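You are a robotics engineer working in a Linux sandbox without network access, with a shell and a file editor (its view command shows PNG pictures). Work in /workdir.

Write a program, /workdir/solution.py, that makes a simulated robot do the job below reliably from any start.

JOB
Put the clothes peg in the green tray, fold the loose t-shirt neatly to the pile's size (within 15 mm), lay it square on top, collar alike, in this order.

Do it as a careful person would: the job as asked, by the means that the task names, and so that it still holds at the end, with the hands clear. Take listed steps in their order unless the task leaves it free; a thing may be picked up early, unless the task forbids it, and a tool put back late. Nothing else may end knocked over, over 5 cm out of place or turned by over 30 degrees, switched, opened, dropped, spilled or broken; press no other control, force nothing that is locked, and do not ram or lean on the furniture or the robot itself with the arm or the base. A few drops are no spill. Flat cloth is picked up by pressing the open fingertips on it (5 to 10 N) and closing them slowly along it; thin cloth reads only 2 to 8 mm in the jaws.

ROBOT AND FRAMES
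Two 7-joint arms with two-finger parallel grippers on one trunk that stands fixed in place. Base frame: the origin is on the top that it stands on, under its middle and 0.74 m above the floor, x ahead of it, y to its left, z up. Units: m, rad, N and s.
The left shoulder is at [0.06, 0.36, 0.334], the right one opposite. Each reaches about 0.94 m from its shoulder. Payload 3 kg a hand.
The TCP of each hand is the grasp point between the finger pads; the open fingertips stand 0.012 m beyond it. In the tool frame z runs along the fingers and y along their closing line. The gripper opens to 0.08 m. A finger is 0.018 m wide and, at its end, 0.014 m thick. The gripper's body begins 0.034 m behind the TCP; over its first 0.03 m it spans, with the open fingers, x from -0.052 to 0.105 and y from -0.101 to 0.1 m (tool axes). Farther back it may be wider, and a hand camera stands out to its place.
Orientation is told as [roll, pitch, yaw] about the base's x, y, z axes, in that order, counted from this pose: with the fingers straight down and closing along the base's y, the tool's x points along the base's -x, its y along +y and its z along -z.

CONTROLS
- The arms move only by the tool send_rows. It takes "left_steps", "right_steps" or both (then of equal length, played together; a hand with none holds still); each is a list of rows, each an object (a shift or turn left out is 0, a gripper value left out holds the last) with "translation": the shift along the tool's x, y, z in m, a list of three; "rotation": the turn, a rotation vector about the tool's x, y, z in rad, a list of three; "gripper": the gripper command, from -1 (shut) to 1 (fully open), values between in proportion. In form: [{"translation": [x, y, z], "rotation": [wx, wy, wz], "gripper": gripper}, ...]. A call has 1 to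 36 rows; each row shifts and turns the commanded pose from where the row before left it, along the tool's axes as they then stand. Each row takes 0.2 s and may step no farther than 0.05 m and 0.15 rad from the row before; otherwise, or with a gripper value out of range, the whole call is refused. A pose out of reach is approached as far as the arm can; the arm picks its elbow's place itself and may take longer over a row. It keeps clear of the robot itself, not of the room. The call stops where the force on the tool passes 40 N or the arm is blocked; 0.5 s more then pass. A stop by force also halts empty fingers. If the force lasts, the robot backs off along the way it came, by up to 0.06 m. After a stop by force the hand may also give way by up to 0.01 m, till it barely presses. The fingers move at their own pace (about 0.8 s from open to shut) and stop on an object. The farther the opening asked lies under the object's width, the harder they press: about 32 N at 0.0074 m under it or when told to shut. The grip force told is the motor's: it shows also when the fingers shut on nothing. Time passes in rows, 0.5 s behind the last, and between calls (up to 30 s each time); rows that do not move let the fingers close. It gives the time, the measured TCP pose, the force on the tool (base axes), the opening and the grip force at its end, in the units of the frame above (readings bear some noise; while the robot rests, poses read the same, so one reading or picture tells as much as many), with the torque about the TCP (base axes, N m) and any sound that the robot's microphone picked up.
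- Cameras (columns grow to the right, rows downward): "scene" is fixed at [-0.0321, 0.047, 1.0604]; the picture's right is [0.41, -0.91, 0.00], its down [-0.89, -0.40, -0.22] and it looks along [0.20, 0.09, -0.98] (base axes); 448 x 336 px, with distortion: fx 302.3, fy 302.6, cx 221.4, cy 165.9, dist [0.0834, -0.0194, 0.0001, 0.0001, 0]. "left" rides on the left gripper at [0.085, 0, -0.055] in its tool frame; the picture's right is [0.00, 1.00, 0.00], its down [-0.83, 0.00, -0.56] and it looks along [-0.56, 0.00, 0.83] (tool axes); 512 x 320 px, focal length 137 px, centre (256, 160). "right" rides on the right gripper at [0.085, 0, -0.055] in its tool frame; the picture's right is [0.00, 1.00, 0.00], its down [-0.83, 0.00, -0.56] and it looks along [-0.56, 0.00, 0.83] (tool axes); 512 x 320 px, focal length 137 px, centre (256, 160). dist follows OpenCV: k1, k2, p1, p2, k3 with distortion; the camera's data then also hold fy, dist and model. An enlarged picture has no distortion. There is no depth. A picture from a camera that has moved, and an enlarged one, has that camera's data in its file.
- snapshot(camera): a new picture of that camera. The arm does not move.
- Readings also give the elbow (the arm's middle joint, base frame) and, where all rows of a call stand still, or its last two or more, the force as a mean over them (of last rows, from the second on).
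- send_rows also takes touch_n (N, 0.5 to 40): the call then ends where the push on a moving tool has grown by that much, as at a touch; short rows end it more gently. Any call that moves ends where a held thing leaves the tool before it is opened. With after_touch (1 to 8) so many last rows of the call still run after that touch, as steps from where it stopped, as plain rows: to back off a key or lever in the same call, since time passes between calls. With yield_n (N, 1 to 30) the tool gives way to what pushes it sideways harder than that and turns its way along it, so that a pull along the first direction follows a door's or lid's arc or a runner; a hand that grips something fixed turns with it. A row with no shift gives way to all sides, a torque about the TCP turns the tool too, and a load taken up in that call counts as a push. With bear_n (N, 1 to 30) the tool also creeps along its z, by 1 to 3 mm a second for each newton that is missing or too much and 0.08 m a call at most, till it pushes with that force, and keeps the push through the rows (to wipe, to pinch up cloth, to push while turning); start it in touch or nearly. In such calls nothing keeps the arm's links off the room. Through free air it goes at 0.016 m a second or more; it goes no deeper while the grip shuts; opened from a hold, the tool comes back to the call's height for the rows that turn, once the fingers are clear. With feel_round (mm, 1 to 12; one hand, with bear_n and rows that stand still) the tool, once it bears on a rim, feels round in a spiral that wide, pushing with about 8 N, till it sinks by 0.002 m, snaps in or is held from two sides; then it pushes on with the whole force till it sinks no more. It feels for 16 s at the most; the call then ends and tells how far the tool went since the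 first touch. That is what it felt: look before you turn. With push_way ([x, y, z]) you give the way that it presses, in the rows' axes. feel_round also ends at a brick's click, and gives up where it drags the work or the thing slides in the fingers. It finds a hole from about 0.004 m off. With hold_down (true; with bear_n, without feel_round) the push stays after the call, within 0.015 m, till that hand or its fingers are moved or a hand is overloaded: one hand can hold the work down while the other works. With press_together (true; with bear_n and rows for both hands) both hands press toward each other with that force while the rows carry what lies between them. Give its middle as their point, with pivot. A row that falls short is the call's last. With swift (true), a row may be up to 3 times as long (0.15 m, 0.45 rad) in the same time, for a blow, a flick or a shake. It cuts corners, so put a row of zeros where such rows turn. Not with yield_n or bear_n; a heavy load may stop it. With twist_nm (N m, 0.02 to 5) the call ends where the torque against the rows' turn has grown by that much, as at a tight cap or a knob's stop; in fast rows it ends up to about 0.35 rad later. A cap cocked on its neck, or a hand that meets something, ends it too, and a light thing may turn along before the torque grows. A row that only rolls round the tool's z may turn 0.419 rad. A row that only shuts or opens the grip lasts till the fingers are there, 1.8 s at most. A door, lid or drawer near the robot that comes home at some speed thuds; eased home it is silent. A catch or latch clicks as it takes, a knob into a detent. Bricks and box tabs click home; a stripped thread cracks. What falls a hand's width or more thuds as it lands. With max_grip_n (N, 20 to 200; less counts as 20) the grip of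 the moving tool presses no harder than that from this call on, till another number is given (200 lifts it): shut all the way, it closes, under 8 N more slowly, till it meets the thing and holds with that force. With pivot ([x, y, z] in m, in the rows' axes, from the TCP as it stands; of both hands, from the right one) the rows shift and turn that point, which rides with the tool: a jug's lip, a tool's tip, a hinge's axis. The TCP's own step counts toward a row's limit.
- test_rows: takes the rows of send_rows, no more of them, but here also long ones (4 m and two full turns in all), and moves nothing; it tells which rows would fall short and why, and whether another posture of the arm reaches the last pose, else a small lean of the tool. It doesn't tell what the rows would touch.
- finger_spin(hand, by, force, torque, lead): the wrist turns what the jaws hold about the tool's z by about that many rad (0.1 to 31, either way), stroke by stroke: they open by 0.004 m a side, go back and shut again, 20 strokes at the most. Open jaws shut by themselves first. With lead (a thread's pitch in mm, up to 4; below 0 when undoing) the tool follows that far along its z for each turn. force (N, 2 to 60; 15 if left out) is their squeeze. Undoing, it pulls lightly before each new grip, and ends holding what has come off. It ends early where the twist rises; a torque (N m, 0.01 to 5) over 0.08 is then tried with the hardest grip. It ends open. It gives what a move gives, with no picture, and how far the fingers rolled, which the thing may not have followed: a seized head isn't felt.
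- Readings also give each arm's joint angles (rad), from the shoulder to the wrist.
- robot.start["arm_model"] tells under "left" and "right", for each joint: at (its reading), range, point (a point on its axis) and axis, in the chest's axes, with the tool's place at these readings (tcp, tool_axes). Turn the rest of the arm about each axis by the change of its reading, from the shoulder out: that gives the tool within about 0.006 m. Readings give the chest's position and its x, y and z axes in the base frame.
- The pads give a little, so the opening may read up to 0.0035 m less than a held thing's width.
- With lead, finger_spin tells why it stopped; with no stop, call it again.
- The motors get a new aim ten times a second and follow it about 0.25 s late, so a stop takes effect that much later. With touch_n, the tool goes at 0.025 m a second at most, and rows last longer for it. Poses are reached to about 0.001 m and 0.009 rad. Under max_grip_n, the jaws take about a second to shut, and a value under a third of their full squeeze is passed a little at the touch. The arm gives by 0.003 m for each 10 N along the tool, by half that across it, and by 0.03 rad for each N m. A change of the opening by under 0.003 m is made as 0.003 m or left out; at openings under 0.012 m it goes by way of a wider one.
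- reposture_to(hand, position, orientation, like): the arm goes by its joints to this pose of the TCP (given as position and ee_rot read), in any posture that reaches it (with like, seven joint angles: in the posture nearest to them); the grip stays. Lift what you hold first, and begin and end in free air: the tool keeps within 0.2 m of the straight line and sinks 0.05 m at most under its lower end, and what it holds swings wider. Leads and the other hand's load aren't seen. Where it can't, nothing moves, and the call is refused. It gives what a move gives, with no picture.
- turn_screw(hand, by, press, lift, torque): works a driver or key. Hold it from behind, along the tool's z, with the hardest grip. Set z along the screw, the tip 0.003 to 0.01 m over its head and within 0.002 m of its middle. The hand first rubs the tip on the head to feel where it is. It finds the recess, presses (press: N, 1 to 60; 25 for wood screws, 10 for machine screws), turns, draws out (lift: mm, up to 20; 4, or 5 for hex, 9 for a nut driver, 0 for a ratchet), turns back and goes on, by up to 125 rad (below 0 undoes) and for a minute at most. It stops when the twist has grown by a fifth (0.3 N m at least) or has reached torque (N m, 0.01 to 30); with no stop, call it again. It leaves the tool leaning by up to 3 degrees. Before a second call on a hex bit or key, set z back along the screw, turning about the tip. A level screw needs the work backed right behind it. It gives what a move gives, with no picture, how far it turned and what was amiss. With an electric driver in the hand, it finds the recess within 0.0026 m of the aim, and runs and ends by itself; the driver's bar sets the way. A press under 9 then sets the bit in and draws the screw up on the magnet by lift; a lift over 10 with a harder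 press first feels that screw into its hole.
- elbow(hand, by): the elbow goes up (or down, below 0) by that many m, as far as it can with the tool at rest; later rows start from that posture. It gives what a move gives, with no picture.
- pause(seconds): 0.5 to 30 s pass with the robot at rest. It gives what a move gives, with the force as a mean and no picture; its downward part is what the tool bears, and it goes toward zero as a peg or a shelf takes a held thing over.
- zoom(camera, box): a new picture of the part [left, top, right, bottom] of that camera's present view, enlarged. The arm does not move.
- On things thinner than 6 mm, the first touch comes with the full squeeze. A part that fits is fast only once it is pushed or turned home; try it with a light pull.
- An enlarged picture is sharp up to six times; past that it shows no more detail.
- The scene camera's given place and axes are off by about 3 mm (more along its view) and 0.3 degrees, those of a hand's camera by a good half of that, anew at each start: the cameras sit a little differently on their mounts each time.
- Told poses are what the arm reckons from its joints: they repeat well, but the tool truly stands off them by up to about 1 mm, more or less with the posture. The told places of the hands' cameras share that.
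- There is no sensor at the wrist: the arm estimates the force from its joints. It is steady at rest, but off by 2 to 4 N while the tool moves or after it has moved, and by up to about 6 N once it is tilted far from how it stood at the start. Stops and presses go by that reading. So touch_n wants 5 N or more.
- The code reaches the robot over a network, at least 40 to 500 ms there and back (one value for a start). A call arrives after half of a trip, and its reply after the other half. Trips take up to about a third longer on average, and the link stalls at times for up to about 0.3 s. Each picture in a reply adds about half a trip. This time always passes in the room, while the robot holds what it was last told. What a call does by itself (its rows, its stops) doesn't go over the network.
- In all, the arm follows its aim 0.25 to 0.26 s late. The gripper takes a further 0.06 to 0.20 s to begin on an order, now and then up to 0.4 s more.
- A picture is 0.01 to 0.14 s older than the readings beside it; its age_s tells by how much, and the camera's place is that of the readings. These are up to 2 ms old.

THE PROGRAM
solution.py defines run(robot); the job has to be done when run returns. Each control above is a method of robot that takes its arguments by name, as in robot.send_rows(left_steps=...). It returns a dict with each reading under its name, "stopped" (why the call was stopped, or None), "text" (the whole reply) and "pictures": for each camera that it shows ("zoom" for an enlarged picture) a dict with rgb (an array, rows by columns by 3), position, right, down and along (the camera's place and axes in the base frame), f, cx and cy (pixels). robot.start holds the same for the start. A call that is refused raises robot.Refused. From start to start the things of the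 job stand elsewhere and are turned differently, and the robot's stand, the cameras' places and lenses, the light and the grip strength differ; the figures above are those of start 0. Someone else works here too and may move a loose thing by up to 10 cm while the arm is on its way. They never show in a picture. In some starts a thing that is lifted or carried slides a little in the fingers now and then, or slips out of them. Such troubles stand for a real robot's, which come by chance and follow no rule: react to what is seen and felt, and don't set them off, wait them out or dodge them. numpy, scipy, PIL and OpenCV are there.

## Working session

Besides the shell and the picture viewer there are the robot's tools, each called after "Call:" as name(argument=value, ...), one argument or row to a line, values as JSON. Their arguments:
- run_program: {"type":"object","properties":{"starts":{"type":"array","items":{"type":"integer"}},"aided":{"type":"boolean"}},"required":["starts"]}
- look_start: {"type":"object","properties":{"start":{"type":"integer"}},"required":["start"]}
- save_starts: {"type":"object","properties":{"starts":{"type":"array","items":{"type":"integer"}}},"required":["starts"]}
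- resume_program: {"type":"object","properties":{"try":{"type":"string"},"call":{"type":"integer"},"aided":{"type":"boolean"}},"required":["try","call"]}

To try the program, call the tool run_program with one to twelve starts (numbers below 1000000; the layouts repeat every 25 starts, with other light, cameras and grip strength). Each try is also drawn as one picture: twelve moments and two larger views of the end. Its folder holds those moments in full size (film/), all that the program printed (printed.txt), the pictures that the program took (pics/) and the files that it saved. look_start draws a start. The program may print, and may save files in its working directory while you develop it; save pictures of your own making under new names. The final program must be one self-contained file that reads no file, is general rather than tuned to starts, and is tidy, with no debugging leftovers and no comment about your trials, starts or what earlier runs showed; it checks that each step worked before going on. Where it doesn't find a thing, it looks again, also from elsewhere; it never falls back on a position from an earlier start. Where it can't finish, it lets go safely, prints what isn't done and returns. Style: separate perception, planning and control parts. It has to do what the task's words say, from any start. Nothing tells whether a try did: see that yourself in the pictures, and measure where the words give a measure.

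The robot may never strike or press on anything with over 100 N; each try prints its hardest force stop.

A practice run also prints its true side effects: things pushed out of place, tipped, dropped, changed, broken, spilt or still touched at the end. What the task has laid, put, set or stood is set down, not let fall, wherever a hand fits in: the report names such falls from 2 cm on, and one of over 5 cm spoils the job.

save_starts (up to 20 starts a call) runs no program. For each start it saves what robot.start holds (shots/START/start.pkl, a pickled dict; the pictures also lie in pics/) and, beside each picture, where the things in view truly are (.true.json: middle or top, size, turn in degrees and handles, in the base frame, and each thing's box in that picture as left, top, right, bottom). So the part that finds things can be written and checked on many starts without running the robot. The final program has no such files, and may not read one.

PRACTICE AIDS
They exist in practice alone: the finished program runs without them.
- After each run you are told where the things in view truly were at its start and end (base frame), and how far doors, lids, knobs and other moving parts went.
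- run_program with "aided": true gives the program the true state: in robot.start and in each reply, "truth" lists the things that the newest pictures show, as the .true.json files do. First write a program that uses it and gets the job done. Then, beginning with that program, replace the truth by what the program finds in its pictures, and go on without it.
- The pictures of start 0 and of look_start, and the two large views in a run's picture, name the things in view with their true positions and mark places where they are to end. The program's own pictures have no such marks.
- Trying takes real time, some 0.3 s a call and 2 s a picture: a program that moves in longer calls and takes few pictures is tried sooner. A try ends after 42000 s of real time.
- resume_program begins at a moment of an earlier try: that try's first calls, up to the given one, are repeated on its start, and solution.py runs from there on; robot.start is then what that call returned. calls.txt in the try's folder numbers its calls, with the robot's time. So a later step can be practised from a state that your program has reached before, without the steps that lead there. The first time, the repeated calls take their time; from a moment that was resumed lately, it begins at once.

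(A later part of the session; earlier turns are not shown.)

```bash
cd /workdir; cat src/50_plan.py
```

```text
# ================================================================ planning: the room and where things can go

SHIRT_EDGE = np.array([(0, 0.159), (0.08, 0.159), (0.16, 0.159), (0.25, 0.2), (0.33, 0.24), (0.385, 0.15), (0.41, 0.09),
                       (0.43, 0.04)])
SPREAD_EDGE = np.array([(-0.01, 0.16), (0.08, 0.16), (0.16, 0.17), (0.25, 0.21), (0.33, 0.24), (0.36, 0.15), (0.38, 0.05)])
RUMPLED_EDGE = np.array([(0.0, 0.16), (0.08, 0.16), (0.17, 0.18), (0.26, 0.18)])
TRAIL_EDGE = np.array([(-0.09, 0.03), (-0.03, 0.06), (0.04, 0.09), (0.11, 0.1), (0.2, 0.1)])
FINGERS_AT_HEM = [(-0.035, 0.15)]
EDGE_INSET, SIDE_INSET, RUMPLED_LENGTH = 0.024, 0.017, 0.24
SPREAD_SPAN, SPREAD_DEPTH, HANG_DRAG = 0.45, 0.33, 0.32


def covered_by(edge):
    """Points all over a shape of which one edge is given; the other one is its mirror image."""
    return np.vstack([edge * [1, share] for share in (1, 0.5, 0, -0.5, -1)])


def area_points(box, spacing=0.04):
    grid = np.meshgrid(*[np.linspace(-s / 2, s / 2, math.ceil(s / spacing) + 1) for s in box.size])
    return box.world(np.stack(grid, -1).reshape(-1, 2))


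def moved(box, centre):
    return Box(centre, box.angle, box.size, box.height)


class Room:
    """The table and what stands on it. The wall runs behind the long edge that is farther from the pile."""

    def __init__(self, table, pile, tray, others):
        if table.size[1] > table.size[0]:
            table = Box(table.centre, table.angle + math.pi / 2, table.size[::-1])
        if table.local(pile.centre)[1] > 0:
            table = Box(table.centre, table.angle + math.pi, table.size)
        self.table, self.pile, self.pile_home, self.tray, self.others = table, pile, pile, tray, others

    def things(self):
        return [self.pile, self.tray, *self.others]

    def level(self, point):
        return max([thing.height for thing in self.things() if thing.gap(point) < 0.02], default=0.0)

    def wall_gap(self, points):
        """Distance from the wall, which is set back a little over the table's length."""
        local = self.table.local(points)
        inside = self.table.size[0] / 2 - 0.03 - np.abs(local[..., 0])
        before = self.table.size[1] / 2 - 0.015 - local[..., 1]
        jamb = np.hypot(np.maximum(inside, 0), np.maximum(before, 0)) + np.minimum(np.maximum(inside, before), 0)
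        return np.minimum(before + 0.095, jamb)

    def fixed_gap(self, points):
        """Distance from everything on the table but the pile."""
        gaps = [dist(points, base) - BASE_RADIUS for base in SHOULDER.values()] + [dist(points, POST_FOOT) - POST_RADIUS]
        return np.min(gaps + [thing.gap(points) for thing in [self.tray, *self.others]], 0)

    def ease(self, hand, points):
        """A rule of thumb for how far (m) points lie inside the area in which a hand can pinch."""
        reach = dist(points, SHOULDER[hand])
        return np.min([reach - 0.2, 0.8 - reach, dist(points, SHOULDER[OTHER[hand]]) - 0.2, dist(points, POST_FOOT) - 0.125,
                       self.wall_gap(points) - 0.11, points[..., 0] - 0.04, *[t.gap(points) - 0.08 for t in self.others]], 0)

    def pair_ease(self, left, right):
        """The same for both hands at once, whose arms must not cross."""
        gaps, sides = [], []
        for point, start, end in ((left, SHOULDER["right"], right), (right, SHOULDER["left"], left)):
            arm = end - start
            share = np.clip(((point - start) * arm).sum(-1) / (arm * arm).sum(-1), 0, 1)
            gaps.append(dist(point, start + share[..., None] * arm))
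            sides.append((left_of(arm) * (point - start)).sum(-1))
        apart = np.where((sides[0] < 0) & (sides[1] > 0), -1, 1) * np.minimum(*gaps)
        return np.min([self.ease("left", left), self.ease("right", right), (apart - 0.03) / 2], 0)

    def stacking_side(self):
        """On which side of the shirt's axis the left hand has to be to lay it on the pile."""
        return 1 if direction(self.pile_home.angle - math.pi / 2)[1] > 0 else -1


class Placements:
    """All ways to put a frame on the table before the robot, thinned out by one demand after another."""

    def __init__(self, room, step, turn):
        grid = np.meshgrid(np.arange(0.04, 0.72, step), np.arange(-0.5, 0.5, step), np.radians(np.arange(0, 360, turn)))
        self.room, self.origin, self.angle = room, np.stack(grid[:2], -1).reshape(-1, 2), grid[2].ravel()
        self.least, self.total = np.full(len(self.angle), 1.0), np.zeros(len(self.angle))
        self.demand(-room.table.gap(self.origin))

    def at(self, along, across):
        way = direction(self.angle)
        return self.origin + along * way + across * left_of(way)

    def demand(self, margin):
        self.least, self.total = np.minimum(self.least, margin), self.total + np.minimum(margin, 0.06)
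        self.keep(self.least >= min(-0.025, self.least.max() - 0.02))

    def keep(self, chosen):
        self.origin, self.angle, self.least, self.total = (a[chosen] for a in (self.origin, self.angle, self.least, self.total))

    def pair(self, along, across):
        """Ease with the left hand at that place and the right hand at its mirror image."""
        return self.room.pair_ease(self.at(along, across), self.at(along, -across))

    def clear(self, points, with_pile):
        """Demands that points lie free of other things."""
        self.keep(np.argsort(-self.score())[:6000])
        cover = np.stack([self.at(*point) for point in points], 1)
        self.demand(np.minimum(self.room.fixed_gap(cover) + 0.005, self.room.pile.gap(cover) if with_pile else 1).min(1))

    def score(self):
        return self.least + 0.007 * self.total

    def best(self, count=1):
        """The best frames that differ from each other, each with its least margin."""
        score, chosen = self.score(), []
        while len(chosen) < count and score.max() > -1:
            i = score.argmax()
            chosen.append((Box(self.origin[i], self.angle[i], (0, 0)), self.least[i]))
            score[dist(self.origin, self.origin[i]) + 0.2 * np.abs(wrap(self.angle - self.angle[i])) < 0.035] = -1
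        return chosen


def flat_places(room, side, with_pile=True):
    """Where the shirt can be laid by its hem, the left hand on the given side, and then be folded and taken away."""
    places, corner = Placements(room, 0.0125, 5), BODY_WIDTH / 2 - 0.01
    places.demand(places.pair(0.017, side * corner))
    places.demand(places.pair(0.4, side * corner) + 0.03)
    places.demand(places.pair(0.22, room.stacking_side() * 0.08))
    for sign in (1, -1):
        for point in ((0.017, sign * corner), (0.3, sign * 0.205), (0.385, sign * 0.074)):
            places.demand(-room.table.gap(places.at(*point)))
        ends = [(places.at(0.017, sign * a), places.at(0.3, sign * b)) for a, b in ((corner, 0.205), (0.04, -0.015))]
        places.demand(np.max([np.min([room.pair_ease(*two[::order]) for two in ends], 0) for order in (1, -1)], 0))
    places.demand(np.max([np.minimum(places.pair(0.385, s * 0.074), places.pair(0.04, s * 0.074)) for s in (1, -1)], 0))
    places.clear(covered_by(np.r_[FINGERS_AT_HEM, SHIRT_EDGE]), with_pile)
    return places


def swap_places(room, side):
    """Where the shirt can be put down by its hem, rumpled, so that the hands can change corners."""
    places, corner = Placements(room, 0.02, 10), BODY_WIDTH / 2 - 0.01
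    for sign in (1, -1):
        places.demand(places.pair(0.017, sign * corner))
        places.demand(-room.table.gap(places.at(0, sign * corner)) - 0.01)
        places.demand(0.03 - room.table.gap(places.at(RUMPLED_LENGTH, sign * corner)))
    places.demand(places.pair(RUMPLED_LENGTH, side * corner) + 0.02)
    places.clear(covered_by(np.r_[FINGERS_AT_HEM, RUMPLED_EDGE]), True)
    return places


def spread_places(room, side, with_pile=True):
    """Where the shirt can be laid by two far corners so that its trailing end can be taken up next."""
    places = Placements(room, 0.02, 10)
    places.demand(places.pair(SPREAD_DEPTH, side * SPREAD_SPAN / 2) + 0.01)
    places.demand(places.pair(0.02, side * 0.15))
    places.demand(places.pair(-0.05, side * SPREAD_SPAN / 2) + 0.045)
    for sign in (1, -1):
        places.demand(-room.table.gap(places.at(0, sign * 0.16)) - 0.01)
        places.demand(-room.table.gap(places.at(SPREAD_DEPTH, sign * SPREAD_SPAN / 2)) - 0.005)
    places.clear(covered_by(SPREAD_EDGE), with_pile)
    return places


def hang_places(room, holder, near):
    """Where one hand can let the shirt's lowest point touch down and draw it out, for the other hand to take."""
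    places = Placements(room, 0.02, 10)
    places.demand(room.ease(holder, places.at(-0.07, 0)) + 0.01)
    for tail in ((0.0, 0.0), (0.1, 0.04), (0.1, -0.04)):
        hands = {holder: places.at(HANG_DRAG, 0), OTHER[holder]: places.at(*tail)}
        places.demand(room.pair_ease(**hands))
        places.demand(-room.table.gap(places.at(*tail)) - 0.04)
    towards = unit(SHOULDER[holder] - SHOULDER[OTHER[holder]])
    places.demand(0.1 * direction(places.angle) @ towards - 0.01)
    places.clear(covered_by(TRAIL_EDGE), True)
    places.least = np.minimum(places.least, 0.05) - 0.05 * dist(places.at(0.19, 0), near)
    return places


# ================================================================ planning: sliding the pile

MOST_SLANT, FINGER_REACH, PUSH_LEAN = 0.45, 0.009, 0.4


def edge_points(box):
    return cut(box.corners()[[0, 1, 2, 3, 0]], [11] * 4)


def no_cloth(points):
    return np.ones(points.shape[:-1])


def pile_gap(room, pile, centres, cloth):
    """Room (m) round the pile at many centres; cloth gives the distance of points from the loose shirt."""
    points = centres[..., None, :] + edge_points(moved(pile, (0, 0)))
    return np.minimum(room.fixed_gap(points), cloth(points)).min(-1)


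def slide_margin(room, pile, cloth, starts, ends):
    """Room to spare (m) as the pile slides straight; it need not have more than it starts with."""
    gaps = [pile_gap(room, pile, starts + share * (ends - starts), cloth) for share in np.linspace(0, 1, 7)]
    return np.minimum(np.min(gaps, 0) - np.minimum(gaps[0], 0.008) + 0.003, -room.table.gap(ends) - 0.1)


def pushed_side(pile, shift):
    """For shifts of the pile: the heading of the side that is pushed and the middle of the fingers, from its centre."""
    quarter = np.round(wrap(heading(shift) - pile.angle) / (math.pi / 2))
    angle, depth = pile.angle + quarter * math.pi / 2, pile.size[quarter.astype(int) % 2] / 2
    slant = wrap(heading(shift) - angle)
    way = direction(angle)
    return angle, slant, -(depth + FINGER_REACH)[..., None] * way - (0.7 * depth * np.tan(slant))[..., None] * left_of(way)


def push_margin(room, pile, starts, ends):
    """Room to spare (m) for pushes from the side by a hand that leans back."""
    starts, ends = np.broadcast_arrays(starts, ends)
    angle, slant, contact = pushed_side(pile, ends - starts)
    way = direction(angle)
    ease = lambda hand, at: np.minimum(room.ease(hand, at - 0.04 * way), 0.255 - np.abs(dist(at - 0.1 * way, SHOULDER[hand]) - 0.55))
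    margins = [0.1 * (MOST_SLANT - np.abs(slant)), slide_margin(room, pile, no_cloth, starts, ends),
               np.max([np.minimum(ease(hand, starts + contact), ease(hand, ends + contact)) for hand in HANDS], 0)]
    margins += [room.fixed_gap(starts + contact - back * way + across * left_of(way)) - 0.012
                for back, across in ((0.015, 0.05), (0.015, -0.05), (0.05, 0.0))]
    return np.min(margins, 0)


def slide_stops(pile, goal, margin_of):
    """The stops of the shortest way, of one or two straight legs, by which the pile gets to a goal; or None."""
    if dist(pile.centre, goal) < 0.004 or margin_of(pile.centre, goal) > 0:
        return [goal]
    vias = area_points(Box((pile.centre + goal) / 2, pile.angle, (0.36, 0.36)), 0.02)
    margin = np.minimum(margin_of(pile.centre, vias), margin_of(vias, goal))
    cost = dist(vias, pile.centre) + dist(vias, goal) - 4 * np.minimum(margin, 0.02) + 10 * (margin <= 0)
    return [vias[cost.argmin()], goal] if margin.max() > 0 else None


def drag_stops(room, goal, cloth):
    pile = moved(goal, room.pile.centre)
    return slide_stops(pile, goal.centre, functools.partial(slide_margin, room, pile, cloth))


def homeward_stops(room, pile):
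    return slide_stops(pile, room.pile_home.centre, functools.partial(push_margin, room, pile))


def is_home(room, pile):
    return dist(pile.centre, room.pile_home.centre) < 0.025 and abs(wrap(pile.angle - room.pile_home.angle)) < 0.2


def pile_spots(room):
    return area_points(Box(room.pile_home.centre, room.table.angle, (0.599, 0.279)), 0.02)


def parking_place(room, cloth):
    """Where the pile leaves enough room to spread and fold the shirt, as near its home as can be."""
    home, spots, scores = room.pile_home, pile_spots(room), []
    for places_for, edge in ((flat_places, SHIRT_EDGE), (spread_places, SPREAD_EDGE)):
        by_side = []
        for places in (places_for(room, side, False) for side in (1, -1)):
            places.keep(np.argsort(-places.least)[:200])
            cover = np.stack([places.at(*point) for point in covered_by(edge)], 1)
            by_side.append([np.minimum(places.least, moved(home, s).gap(cover).min(1) - 0.012).max() for s in spots])
        scores.append(np.max(by_side, 0))
    worth = np.minimum(scores, 0.03).T @ [1, 0.5] - 0.02 * dist(spots, home.centre) - 0.004 * (dist(spots, room.pile.centre) > 0.015)
    options = (moved(home, spot) for spot in spots[np.argsort(-worth)[:60]])
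    return next((pile for pile in options if drag_stops(room, pile, cloth)), room.pile)


# ================================================================ planning: moves

HOVER, PINCH_HEIGHT, BITE, BOTH_LAYERS = 0.115, 0.0138, 0.032, 0.0026
PINCH_TURNS, CROSS_GRIPS, LAST_ROLL = (0.0, math.pi / 2), (0.06, 0.067, 0.074), 0.35


class Move:
    """Waypoints of one hand or both from taking hold to letting go, how far each may be bent, and how to let go.

    Hanging cloth is left to come to rest before the landing, which is made of so many last waypoints."""

    def __init__(self, paths, slack, step=0.035, inward=(0.0, 0.0), thickness=0.0, release=0.02, wipe=(0.0, 0.0),
                 twist=0.7, either_way=True, landing=0, rest=0.5):
        self.paths, self.slack = {hand: np.array(path) for hand, path in paths.items()}, list(slack)
        self.step, self.inward, self.release, self.wipe = step, np.array(inward), release, np.broadcast_to(wipe, (2, 2))
        self.thickness, self.twist, self.either_way, self.landing, self.rest = thickness, twist, either_way, landing, rest

    def pinch_start(self, grip):
        """The pose of the open hand, and how far it goes along the fingers' line as they close.

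        At an edge the inner finger thus stands still, so that it does not draw the cloth along."""
        line = tool_axes(grip[3:])[:, 1]
        sweep = np.clip(2 * line[:2] @ self.inward, -1, 1) * BITE / 2
        return np.r_[grip[:3] - sweep * line + [0, 0, tip_rise(grip[4])], grip[3:]], sweep
< truncated lines 292-315 >
...s, z):
    """The bar with the left hand at that place in a frame and the right hand at its mirror image."""
    return bar(frame.world([along, across]), frame.world([along, -across]), z)


def paths_of(bars):
    """Waypoints of both hands for a series of bars; the fingers close across the bar."""
    return {hand: [pose(b[:2] + sign * b[4] * direction(b[3]), b[2], b[3]) for b in bars]
            for hand, sign in zip(HANDS, (1, -1))}


def lift_to(start, goal, lean=(0.0, 0.0)):
    """Bars that rise from start to the height of goal and turn over to it."""
    first = start + np.r_[lean, 0.5 * (goal[2] - start[2]), 0, 0]
    top = np.r_[0.75 * first[:2] + 0.25 * goal[:2], goal[2], start[3], (start[4] + goal[4]) / 2]
    legs = math.ceil(abs(goal[3] - start[3]) / 0.5 + 1e-6)
    return [first, *np.linspace(top, goal, legs + 1)]


def pinch_pose(room, corner, turn):
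    """A hold just inside a corner, or as much farther in as keeps the fingers off other things."""
    points = corner.point + np.arange(0.014, 0.1, 0.012)[:, None] * corner.inward
    gaps = np.minimum(room.fixed_gap(points), room.pile.gap(points))
    return pose(points[np.argmax(np.minimum(gaps, 0.033))], PINCH_HEIGHT, heading(corner.inward) + turn)


def hang_move(hand, grip, frame):
    """Lifts the shirt by one point till it hangs free, then draws it out on the table with its lowest point last."""
    yaw = grip[5] + wrap(frame.angle - grip[5], math.pi)
    stops = [(-0.07, 0.58), (-0.07, 0.53), (HANG_DRAG, 0.22)]
    path = [grip, raised(grip, 0.3)] + [pose(frame.world([along, 0]), z, yaw) for along, z in stops]
    return Move({hand: path}, [PINCHING, ALOFT, ALOFT, ALOFT, ALOFT], step=0.045)


def spread_move(grips, span, frame, side):
    """Draws two held points apart in the air and lays what hangs between them on the table."""
    across = side * min(span, SPREAD_SPAN) / 2
    stops = [(-0.06, 0.44), (-0.06, 0.33), (SPREAD_DEPTH - 0.05, 0.07), (SPREAD_DEPTH, 0.025)]
    lay = [bar_in(frame, along, across, z) for along, z in stops]
    start = bar(grips["left"][:2], grips["right"][:2], np.mean([grip[2] for grip in grips.values()]))
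    lift = lift_to(start, lay[0])
    paths = {hand: np.array(path) for hand, path in paths_of([start, *lift, *lay[1:]]).items()}
    for hand, path in paths.items():
        twist = wrap(grips[hand][5] - start[3], math.pi)
        path[:, 5] += grips[hand][5] - start[3] - twist
        path[1, 5] += twist / 2
        path[0] = grips[hand]
    return Move(paths, [PINCHING] + [ALOFT] * (len(lift) + 1) + [LOW, SETTING_DOWN], step=0.04, release=0.035,
                wipe=0.03 * direction(frame.angle), landing=3)


def hem_move(left, right, inward, frame, side, length=SHIRT_LENGTH):
    """Lifts the shirt by the corners of its hem and lays it down collar first, with the hem at the frame's origin."""
    grips = [a + SIDE_INSET * unit(b - a) + EDGE_INSET * inward for a, b in ((left, right), (right, left))]
    across = side * (BODY_WIDTH / 2 - SIDE_INSET)
    stops = [(length + 0.015, 0.47), (length + 0.005, 0.43), (0.085, 0.1), (0.0, 0.022)]
    lay = [bar_in(frame, 0.015 + along, across, z) for along, z in stops]
    start = bar(*grips, PINCH_HEIGHT)
    lift = lift_to(start, lay[0], 0.1 * inward)
    return Move(paths_of([start, *lift, *lay[1:]]), [PINCHING] + [ALOFT] * (len(lift) + 1) + [LOW, SETTING_DOWN],
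                step=0.04, inward=inward, release=0.018, wipe=-0.03 * direction(frame.angle), landing=3)


def fold_arc(grip, goal, yaw, z_end, steepness):
    rise = steepness * dist(grip, goal) / 2
    heights = [PINCH_HEIGHT, 0.02 + 0.6 * rise, 0.022 + rise, max(0.022 + 0.55 * rise, z_end + 0.01), z_end]
    return [pose(grip + share * (goal - grip), z, yaw) for share, z in zip((0, 0.15, 0.5, 0.85, 1), heights)]


def fold_moves(arcs, thickness, wipe):
    """A fold along two arcs, for either sharing of them between the hands."""
    return [Move(dict(zip(HANDS, arcs[::order])), [PINCHING, LOW, LOW, LOW, SETTING_DOWN], step=0.03,
                 inward=unit(wipe), thickness=thickness, wipe=wipe) for order in (1, -1)]


def side_fold_moves(shape, side, lines):
    """Folds one side with its sleeve, so that the fold lies that far across at the hem and at the sleeve."""
    sleeve = side * shape.edge(side, 0.29, 0.32).mean()
    along = 0.315 if sleeve > BODY_WIDTH / 2 + 0.02 else 0.33
    outer = side * min(side * shape.edge(side, along - 0.01, along + 0.01).mean() - EDGE_INSET, 0.2)
    hem = shape.edge(side, 0.015, 0.04).mean() - side * EDGE_INSET
    grips = [(shape.end(-1, hem - side * 0.02, hem).mean() + SIDE_INSET, hem), (along, outer)]
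    arcs = [fold_arc(shape.at(a, c), shape.at(a, 2 * line + side * bend - c), shape.frame.angle, z_end, 0.85)
            for (a, c), line, bend, z_end in zip(grips, lines, (0.013, 0.018), (0.028, 0.034))]
    return fold_moves(arcs, BOTH_LAYERS, -side * 0.02 * left_of(direction(shape.frame.angle)))


def cross_fold_moves(shape, length):
    """Folds the hem's end of a strip over onto the collar's end, which keeps the given length."""
    neck = shape.neck()[0]
    line, moves = neck - length - 0.01, []
    upper, lower = shape.middle(neck - 0.15, neck - 0.06).mean(), shape.middle(0.015, 0.05).mean()
    for half in CROSS_GRIPS:
        arcs = [fold_arc(shape.at(EDGE_INSET, lower + across), shape.at(2 * line - EDGE_INSET, upper + across),
                         shape.frame.angle + math.pi / 2, 0.05, 0.9) for across in (half, -half)]
        moves += fold_moves(arcs, BOTH_LAYERS, 0.02 * direction(shape.frame.angle))
    return moves


def bars_over(pile, across):
    """Bars by which a folded shirt that hangs from its fold is laid on the pile, collar first."""
    stops = ((0.13, 0.3), (0.13, 0.228), (0.01, 0.125), (0.012 - pile.size[0] / 2, 0.027))
    return [bar_in(pile, along, -across, pile.height + z) for along, z in stops]


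def stack_move(shape, pile, side, inset=EDGE_INSET):
    """Lifts the folded shirt that far in from its fold and lays it on the pile face up."""
    across, inward = side * max(shape.width(0.02, 0.05).mean() / 2 - 0.014, 0.076), direction(shape.frame.angle)
    start, lay = bar_in(shape.frame, inset, across, 0.0162), bars_over(pile, across + side * 0.002)
    lift = lift_to(start, lay[0], 0.08 * inward)
    paths = paths_of([start, *lift, *lay[1:]])
    for path in paths.values():
        path[-1][3] = LAST_ROLL * math.sin(pile.angle - path[-1][5])
    return Move(paths, [PINCHING] + [LEANING] * (len(lift) + 3), inward=inward, thickness=1.5 * BOTH_LAYERS, release=0.03,
                wipe=-0.02 * direction(pile.angle), twist=0.4, landing=3, rest=2.0)


def ideal_shape(frame, start=0.0, half_width=1.0):
    """The outline that a shirt lying in a frame has once it is folded in to a half width and up to a start."""
    edge = cut(np.r_[SHIRT_EDGE, SHIRT_EDGE[::-1] * [1, -1], SHIRT_EDGE[:1]], [80] * 16)
    return Shape(frame.world(np.clip(edge, (start, -half_width), (1.0, half_width))), frame.world([start, 0]), frame.angle)


def hem_corners(frame, side):
    """The corners of the hem of a shirt lying in a frame, the one on the given side first."""
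    return [frame.world([0, sign * BODY_WIDTH / 2]) for sign in (side, -side)]


class Workplace:
    """Frames in which the shirt can be worked on while the pile stands where it does, each with the left hand's side."""

    START, LANDING, WHOLE = slice(5), slice(-6, None), slice(None)

    def __init__(self, planner):
        self.planner, self.room = planner, planner.room

    def rehearsed(self, places, steps_at):
        """The best of some places in which the arms have room for all steps; a step is a choice of moves and a part."""
        options, rated = [(margin, frame, side) for side in (1, -1) for frame, margin in places(self.room, side).best(6)], []
        for margin, frame, side in sorted(options, key=lambda option: -option[0]):
            least = margin + 0.015
            for moves, part in steps_at(frame, side):
                least = min(least, self.planner.spare_for(moves, part)) if least > -0.03 else least
            rated.append((least, frame, side))
            if sum(option[0] > 0.006 for option in rated) == 2:
                break
        rated.sort(key=lambda option: -min(option[0], 0.006))
        return [option[1:] for option in rated[:3] if option[0] >= min(rated[0][0] - 0.002, 0.005)]

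    def folding(self):
        def steps_at(frame, side):
            flat, strip, package = ideal_shape(frame), ideal_shape(frame, 0.0, 0.09), ideal_shape(frame, 0.21, 0.09)
            return [([stack_move(package, self.room.pile, self.room.stacking_side())], self.START),
                    ([hem_move(*hem_corners(frame, side), direction(frame.angle), frame, side)], self.LANDING),
                    (cross_fold_moves(strip, 0.217)[::-1][:2], self.WHOLE),
                    *[(side_fold_moves(flat, sign, (sign * 0.09,) * 2), self.WHOLE) for sign in (1, -1)]]

        return self.rehearsed(flat_places, steps_at)

    def swapping(self):
        def steps_at(frame, side):
            inward = direction(frame.angle)
            return [([hem_move(*hem_corners(frame, -side), inward, *self.folding[0])], self.WHOLE),
                    ([hem_move(*hem_corners(frame, side), inward, frame, side, RUMPLED_LENGTH)], self.LANDING)]

        return self.rehearsed(swap_places, steps_at)

    def spreading(self):
        def steps_at(frame, side):
            grips = {hand: path[0] for hand, path in paths_of([bar_in(frame, 0.2, side * 0.2, PINCH_HEIGHT)]).items()}
            return [([spread_move(grips, SPREAD_SPAN, frame, side)], self.LANDING),
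                    ([hem_move(*hem_corners(frame, side), direction(frame.angle), frame, side)], self.START)]

        return self.rehearsed(spread_places, steps_at)


def stacking_options(planner, cloth):
    """The pile as it stands, then where else both hands are likely to reach over it and it can be pushed home from."""
    room, home, options = planner.room, planner.room.pile_home, []
    for turn in (0.0, 0.18, -0.18, 0.36, -0.36):
        turned, spots = Box(home.centre, home.angle + turn, home.size, home.height), pile_spots(room)
        fit = (pile_gap(room, turned, spots, cloth) > 0.006) & (dist(spots, home.centre) >= (abs(turn) - 0.18) / 1.5)
        options += [moved(turned, spot) for spot in spots[fit]]
    poses = {hand: np.array(path) for hand, path in paths_of(
        [b for pile in options for b in bars_over(pile, room.stacking_side() * 0.083)[::3]]).items()}
    poses["left"][:, 5] += math.pi
    for hand in HANDS:
        poses[hand][:, 3:5] = np.clip(likely_lean(hand, poses), np.negative(LEANING[:2]), LEANING[:2])
    worth = np.minimum(planner.standing_spare(poses).reshape(-1, 2).min(1), 0.012) - [
        0.1 * dist(pile.centre, home.centre) + 0.04 * abs(pile.angle - home.angle) - 0.01 * is_home(room, pile) for pile in options]
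    if worth.max() < 0.015 or is_home(room, room.pile):
        yield room.pile
    for pile in (options[i] for i in np.argsort(-worth)[:80]):
        if drag_stops(room, pile, cloth) and (is_home(room, pile) or homeward_stops(room, pile)):
            yield pile


def stacking_place(planner, package):
    """Where the pile has to stand for both hands to lay the folded shirt on it."""
    room, standing, rated = planner.room, planner.room.pile, []
    for pile in itertools.islice(stacking_options(planner, box_around(package.outline).gap), 25):
        room.pile = pile
        rated.append((planner.spare_for([stack_move(package, pile, room.stacking_side())]), pile))
        room.pile = standing
        if rated[-1][0] > (0.004 if pile is standing else 0.01):
            break
    return max(rated, key=lambda option: option[0], default=(0, standing))[1]


def drag_moves(pile, shift, turn):
    """Slides and turns the bare pile with the open fingertips of either hand on top."""
    start, z = pile.centre - 0.1 * shift, pile.height + 0.008
    yaws = {hand: heading(start - SHOULDER[hand]) for hand in sorted(HANDS, key=lambda hand: abs(dist(start, SHOULDER[hand]) - 0.5))}
    return [Move({hand: [pose(start, z, yaw, lean), pose(start + shift, z, yaw + turn, lean)]}, [RIGID] * 2,
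                 twist=0.5, either_way=False) for lean in (0.0, 0.3, 0.55) for hand, yaw in yaws.items()]


def push_moves(pile, goal, turn):
    """Slides the pile from the side with the open fingers of either hand, which leans back to clear what lies on it."""
    angle, _, contact = pushed_side(pile, goal - pile.centre)
    way, yaw = direction(angle), float(angle) + math.pi
    stops = [(pile.centre + contact - 0.018 * way, yaw), (goal + turn_2d(turn) @ contact, yaw + turn)]
    stops.append((stops[1][0] - 0.02 * way, yaw + turn))
    return [Move({hand: [pose(xy, 0.018, y, PUSH_LEAN) for xy, y in stops]}, [(0.0, 0.05, 0.0)] * 3, twist=0.0, either_way=False)
            for hand in sorted(HANDS, key=lambda hand: dist(SHOULDER[hand], goal))]


def handover_place(room, cloth):
    """A free place on the table that both hands reach."""
    spots = area_points(WORK_AREA, 0.02)
    margins = [room.ease(hand, spots) - 0.1 for hand in HANDS] + [
        gap - 0.1 for gap in (-room.table.gap(spots), room.fixed_gap(spots), room.pile.gap(spots), 0.03 - cloth.depth(spots))]
    return Box(spots[np.argmax(np.min(margins, 0))], 0.0, PEG_SIZE)


def peg_moves(planner, peg, tray):
    """Takes the peg across its middle and sets it down along the tray, leaning no more than the room demands."""
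    options = []
    for hand, roll, pitch, turn, skew in itertools.product(HANDS, (0, 0.2, -0.2), np.linspace(-0.6, 0.6, 7),
                                                           np.add.outer((0, math.pi), (0, 0.3, -0.3, 0.55, -0.55)).ravel(),
                                                           (0, 0.4, -0.4)):
        z = 0.0145 + tip_rise(pitch) + 0.03 * abs(roll)
        sweep = wrap(heading(tray.centre - SHOULDER[hand]) - heading(peg.centre - SHOULDER[hand]))
        yaw = peg.angle + turn
        end = yaw + sweep + wrap(tray.angle + skew - yaw - sweep, math.pi)
        path = [pose(peg.centre, z, yaw, pitch, roll), pose(peg.centre, 0.13, yaw, pitch, roll),
                pose(tray.centre, 0.2, end, pitch, roll), pose(tray.centre, z + 0.006, end, pitch, roll)]
        options.append((hand, path, 0.03 * abs(roll) + 0.012 * (abs(pitch) + abs(wrap(turn, math.pi)) + abs(skew))))
    worth = np.concatenate([np.minimum(planner.standing_spare({hand: [o[1][::3] for o in options if o[0] == hand]}).min(-1), 0.02)
                            for hand in HANDS]) - [o[2] for o in options]
    return (Move({options[i][0]: options[i][1]}, [RIGID, LOW, LOW, (0.1, 0.15, 0.1)], step=0.045, release=0.028,
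                 twist=0.0, either_way=False) for i in np.argsort(-worth))
```

```bash
cd /workdir; sed -n 288,318p src/50_plan.py; cat src/60_control.py
```

```text
        At an edge the inner finger thus stands still, so that it does not draw the cloth along."""
        line = tool_axes(grip[3:])[:, 1]
        sweep = np.clip(2 * line[:2] @ self.inward, -1, 1) * BITE / 2
        return np.r_[grip[:3] - sweep * line + [0, 0, tip_rise(grip[4])], grip[3:]], sweep

    def landing_spot(self):
        return np.mean([path[[-1 - self.landing, -1], :2] for path in self.paths.values()], (0, 1))

    def in_full(self):
        """The paths with two more waypoints at each end: free air, where two hands keep well apart, and the approach
        before the hold; the wipe and free air after letting go."""
        paths = {}
        for hand, path in self.paths.items():
            wiped = path[-1] + np.r_[self.wipe[HANDS.index(hand)], 0, 0, 0, 0]
            ends = np.array([raised(end, end[2] + HOVER * (end[2] < HOVER)) for end in (path[0], wiped)])
            if len(self.paths) == 2:
                apart = (path - self.paths[OTHER[hand]])[[0, -1], :2]
                ends[:, :2] += unit(apart) * np.maximum(0.24 - dist(apart, 0), 0)[:, None] / 2
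            paths[hand] = np.vstack([ends[0], raised(path[0], min(path[0, 2] + 0.04, ends[0, 2])), path, wiped, ends[1]])
        return paths, [LOW, self.slack[0], *self.slack, self.slack[-1], LOW]


def bar(left, right, z):
    """The line between the two hands: its middle, height, heading from right to left, and half its length."""
    return np.r_[(left + right) / 2, z, math.pi / 2 + wrap(heading(left - right) - math.pi / 2), dist(left, right) / 2]


def bar_in(frame, along, across, z):
    """The bar with the left hand at that place in a frame and the right hand at its mirror image."""
    return bar(frame.world([along, across]), frame.world([along, -across]), z)



# ================================================================ control

CLEAR_HEIGHT = 0.2


class Hands:
    """Moves the two arms; every move is rehearsed first and checked afterwards."""

    def __init__(self, robot, planner):
        self.robot, self.planner, self.reading = robot, planner, robot.start
        self.told_shut = dict.fromkeys(HANDS, False)

    def call(self, control, **arguments):
        reply = getattr(self.robot, control)(**arguments)
        if "left_position" in reply:
            self.reading = reply
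        return reply

    def send(self, rows, **options):
        for hand in rows:
            if "gripper" in rows[hand][-1]:
                self.told_shut[hand] = rows[hand][-1]["gripper"] == -1
        return self.call("send_rows", **{hand + "_steps": rows[hand] for hand in rows}, **options)

    def joints(self, hands=HANDS):
        return {hand: np.array(self.reading[hand + "_joint angles"]) for hand in hands}

    def pose(self, hand):
        now = np.r_[self.reading[hand + "_position"], self.reading[hand + "_ee_rot"]]
        now[:3] += lean_shift(tool_axes(now[3:]))
        now[5] = self.planner.arms[hand].yaw_of(self.joints()[hand], now[5])
        return now

    def opening(self, hand):
        return self.reading[hand + "_gripper_width"]

    def force(self, hand):
        return np.array(self.reading[hand + "_force"])

    def holds(self, hand):
        return self.told_shut[hand] and self.opening(hand) > 0.0007

    def play(self, paths, step=0.045, opening=None, **options):
        """Sends rows through the waypoints. Returns whether the hands got to the last one."""
        paths = {hand: np.vstack([self.pose(hand), path]) for hand, path in paths.items()}
        counts, rows = steps_needed(paths.values(), step, 0.105), {}
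        grip = {} if opening is None else {"gripper": 2 * opening / FULL_OPENING - 1}
        tracks = {hand: cut(path, counts) for hand, path in paths.items()}
        for hand, track in tracks.items():
            axes = tool_axes(track[:, 3:])
            shifts = np.einsum("nji,nj->ni", axes[:-1], np.diff(track[:, :3] - lean_shift(axes), axis=0))
            turns = Rotation.from_matrix(axes[:-1].swapaxes(1, 2) @ axes[1:]).as_rotvec()
            rows[hand] = [{"translation": s.tolist(), "rotation": t.tolist(), **grip} for s, t in zip(shifts, turns)]
        for first in range(0, counts.sum(), 36):
            last = min(first + 36, counts.sum())
            reply = self.send({hand: rows[hand][first:last] for hand in rows}, **options)
            if reply["stopped"] or any(dist(self.pose(hand)[:3], tracks[hand][last, :3]) > 0.012 for hand in rows):
                return False
        return True

    def move(self, paths, slack, least=-0.02, **options):
        """Like play, after bending the hands' angles so that the arms stay clear."""
        paths = {hand: [self.pose(hand), *path] for hand, path in paths.items()}
        route, spare = self.planner.route(self.joints(), paths, [RIGID, *slack])
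        if spare < least:
            raise NoRoom("there is no room for the arms to make a move")
        return self.play({hand: path[1:] for hand, path in route.items()}, **options)

    def set_opening(self, hands, opening):
        self.send(dict.fromkeys(hands, [{"gripper": 2 * opening / FULL_OPENING - 1}]))

    def reposture(self, hand, posture):
        goal = self.planner.arms[hand].pose_at(posture)
        tcp = goal[:3] - lean_shift(tool_axes(goal[3:]))
        try:
            self.call("reposture_to", hand=hand, position=tcp.tolist(), orientation=wrap(goal[3:]).tolist(),
                      like=posture.tolist())
        except self.robot.Refused:
            return False
        return np.abs(self.joints()[hand] - posture).max() < 0.5 and dist(self.pose(hand)[:3], goal[:3]) < 0.02

    def swing(self, hand, posture):
        """Takes one arm to a posture by its joints or, where the robot finds that too narrow, by rows along that way."""
        if self.reposture(hand, posture):
            return True
        path = self.planner.swing_path(hand, self.joints()[hand], posture)
        track = cut(np.array([[self.pose(hand), *path]]), [2] * len(path))
        spare = self.planner.rehearse(self.joints(), {hand: track})[0]
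        return (spare - np.minimum(spare[0] - 0.004, 0)).min() > -0.008 and self.play({hand: path})

    def go_to(self, goals):
        """Brings the arms into the given postures through free air; draws them back first where no way is free."""
        barred, leasts = [], [0.0, -0.004, -0.012, -0.02]
        while leasts and len(barred) < 16:
            swings = self.planner.transit(self.joints(), goals, barred, leasts[0])
            if swings is None:
                del leasts[0]
                for hand in goals:
                    self.draw_back(hand, max(self.pose(hand)[2], 0.28), 0.09)
                continue
            for hand, posture in swings:
                before = self.joints()
                if not self.swing(hand, posture):
                    barred.append((hand, before, posture))
                    break
            else:
                return
        raise NoRoom("the arms found no free way")

    def draw_back(self, hand, height, wanted):
        path = self.planner.way_out(self.joints(), hand, self.pose(hand), height, wanted)
        path = path[dist(path, self.pose(hand)) > 0.005]
        if len(path):
            self.play({hand: path})

    def rise(self, hands=HANDS):
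        for hand in hands:
            if self.pose(hand)[2] < CLEAR_HEIGHT - 0.03:
                self.draw_back(hand, CLEAR_HEIGHT, COMFORT)

    def picture(self, hand, spot, radius):
        """A sharp picture of a round part of the table from where the hand is."""
        wide = self.call("snapshot", camera=hand)["pictures"][hand]
        box = window(wide, spot, radius)
        return self.call("zoom", camera=hand, box=box)["pictures"]["zoom"] if box else wide

    def look(self, spot, radius, holder=None, highest=0.48):
        """Brings a free hand over a spot, the other one out of the way unless it is the holder, and takes a picture."""
        free = [hand for hand in HANDS if hand != holder]
        staying = self.joints([holder] if holder else [])
        hand, posture = self.planner.viewpoint(spot, min(0.03 + 1.45 * radius, highest), free, staying)
        self.rise(free)
        self.go_to({**{other: self.planner.park(other, spot, posture[None]) for other in free if other != hand}, hand: posture})
        return self.picture(hand, spot, radius)

    def hover(self, route, idle):
        """Brings the hands to the first waypoints of a route and the idle arms to their postures."""
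        self.rise(list(route) + [hand for hand in idle if not self.holds(hand)])
        free = {hand: posture for hand, posture in idle.items() if not self.holds(hand)}
        self.go_to({**free, **{hand: self.planner.arms[hand].posture(path[0]) for hand, path in route.items()}})
        for hand, path in route.items():
            path[:, 5] += 2 * math.pi * round((self.pose(hand)[5] - path[0, 5]) / (2 * math.pi))

    def descend(self, route, opening, **options):
        """Goes down from the start of a route to where it takes hold. Returns whether the hands got there."""
        return (self.play({hand: [path[1]] for hand, path in route.items()}, opening=opening)
                and self.play({hand: [path[2]] for hand, path in route.items()}, step=0.015, **options))

    def shut(self, sweeps, thickness=0.0):
        """Closes the fingers slowly while each hand goes that far along their line.

        Returns the hands that hold nothing, or nothing of that thickness."""
        grips = np.linspace(2 * max(map(self.opening, sweeps)) / FULL_OPENING - 1, -1, 5)[1:]
        rows = {hand: [{"translation": [0, sweep / len(grips), 1e-4], "gripper": grip} for grip in grips] + [{"gripper": -1}]
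                for hand, sweep in sweeps.items()}
        if self.send(rows)["stopped"]:
            self.set_opening(sweeps, 0)
        return [hand for hand in sweeps if not self.holds(hand) or self.opening(hand) < thickness]

    def pinch(self, route, move):
        """Presses the open fingertips on the cloth where a route takes hold and closes them along it.

        A hand that has caught too little tries again, a little farther in."""
        starts = {hand: move.pinch_start(path[2]) for hand, path in route.items()}
        if not self.descend({hand: [*path[:2], starts[hand][0]] for hand, path in route.items()}, BITE):
            raise Trouble("the fingers did not get down to the shirt")
        thin = self.shut({hand: sweep for hand, (_, sweep) in starts.items()}, move.thickness)
        for again in (1, 2):
            if thin:
                goals = {hand: starts[hand][0] + again * np.r_[0.003 * move.inward, -0.0005, 0, 0, 0] for hand in thin}
                self.set_opening(thin, 0.016)
                self.play({hand: [raised(self.pose(hand), goal[2] + 0.025)] for hand, goal in goals.items()})
                self.play({hand: [raised(goal, goal[2] + 0.025)] * 2 + [goal] for hand, goal in goals.items()}, 0.013, BITE)
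                thin = self.shut({hand: starts[hand][1] for hand in thin})
        if thin:
            raise Trouble("the fingers got no hold of the shirt")

    def carry(self, paths, step):
        if not self.play(paths, step=step) or not all(self.holds(hand) for hand in paths):
            raise Trouble("what was carried did not get to its place")

    def let_go(self, move, route):
        """Opens a little, slides the fingers off what they held and lifts them to the route's last waypoints."""
        self.set_opening(list(route), move.release)
        if move.wipe.any():
            self.play({hand: [path[-2]] for hand, path in route.items()}, step=0.015)
        self.play({hand: [raised(self.pose(hand), self.pose(hand)[2] + 0.04), path[-1]] for hand, path in route.items()})

    def take(self, moves, **choice):
        """Takes hold of the cloth for one of the moves. Returns that move and its route."""
        move, route, idle = self.planner.choose(moves, **choice)
        empty = {hand: path for hand, path in route.items() if not self.holds(hand)}
        self.hover(empty, idle)
        self.pinch(empty, move)
        return move, route

    def refit(self, move, route=None):
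        """The route of a move whose hold has been taken, fitted to how the arms really stand."""
        paths, slack = move.in_full()
        paths = {hand: np.vstack([self.pose(hand), path[3:]]) for hand, path in (route or paths).items()}
        fits = []
        for freedom in (0.3, 0.5, 0.7) if route else (1.0, 1.0, 1.0):
            if all(spare < 0.002 for _, spare in fits):
                fits.append(self.planner.route(self.joints(), paths, freedom * np.array([RIGID, *slack[3:]])))
        route, spare = max(fits, key=lambda fit: fit[1])
        if spare < -0.02:
            raise NoRoom("there is no room for the arms to make a move")
        return {hand: path[1:] for hand, path in route.items()}

    def lay(self, move, route=None):
        """Goes on with a move whose hold has been taken, and lets go."""
        route = self.refit(move, route)
        self.carry({hand: path[:-2 - move.landing] for hand, path in route.items()}, move.step)
        if move.landing:
            self.call("pause", seconds=move.rest)
            self.carry({hand: path[-2 - move.landing:-2] for hand, path in route.items()}, move.step)
        self.let_go(move, route)

    def handle(self, moves, **choice):
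        """Makes one of the moves with the cloth from taking hold to letting go. Returns that move."""
        move, route = self.take(moves, **choice)
        self.lay(move, route)
        return move

    def drag(self, moves):
        """Bears down lightly with the open fingertips and slides what lies under them."""
        _, route, idle = self.planner.choose(moves)
        self.hover(route, idle)
        (hand, path), = route.items()
        self.descend(route, 0.075, touch_n=5)
        now = self.pose(hand)
        self.play({hand: [raised(path[3], now[2])]}, step=0.012, bear_n=4, push_way=(-tool_axes(now[3:])[2]).tolist())
        self.rise()

    def push(self, route, idle):
        self.hover(route, idle)
        if self.descend(route, 0.075, touch_n=12):
            self.play({hand: path[3:-2] for hand, path in route.items()}, step=0.02)
        self.rise()

    def set_down(self, spot):
        """Lowers whatever the hands still hold, near a spot if it hangs high, then opens and lifts them."""
        high = [hand for hand in HANDS if self.holds(hand) and self.pose(hand)[2] > 0.06]
        for hand in HANDS:
            if hand not in high:
                self.set_opening([hand], 0.035)
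                self.rise([hand])
        try:
            if len(high) == 1 and self.pose(high[0])[2] > 0.16:
                hand, now = high[0], self.pose(high[0])
                path = np.array([pose(spot, now[2], now[5]), pose(spot, 0.1, now[5])])
                self.go_to({OTHER[hand]: self.planner.park(OTHER[hand], spot, self.planner.arms[hand].easy_posture(path))})
                self.move({hand: path}, [ALOFT, ALOFT])
            if high:
                self.move({hand: [pose(self.pose(hand)[:2], self.planner.room.level(self.pose(hand)[:2]) + 0.035,
                                       self.pose(hand)[5])] for hand in high}, [LEANING])
        except NoRoom:
            pass
        if high:
            self.set_opening(high, 0.035)
        self.rise()
```

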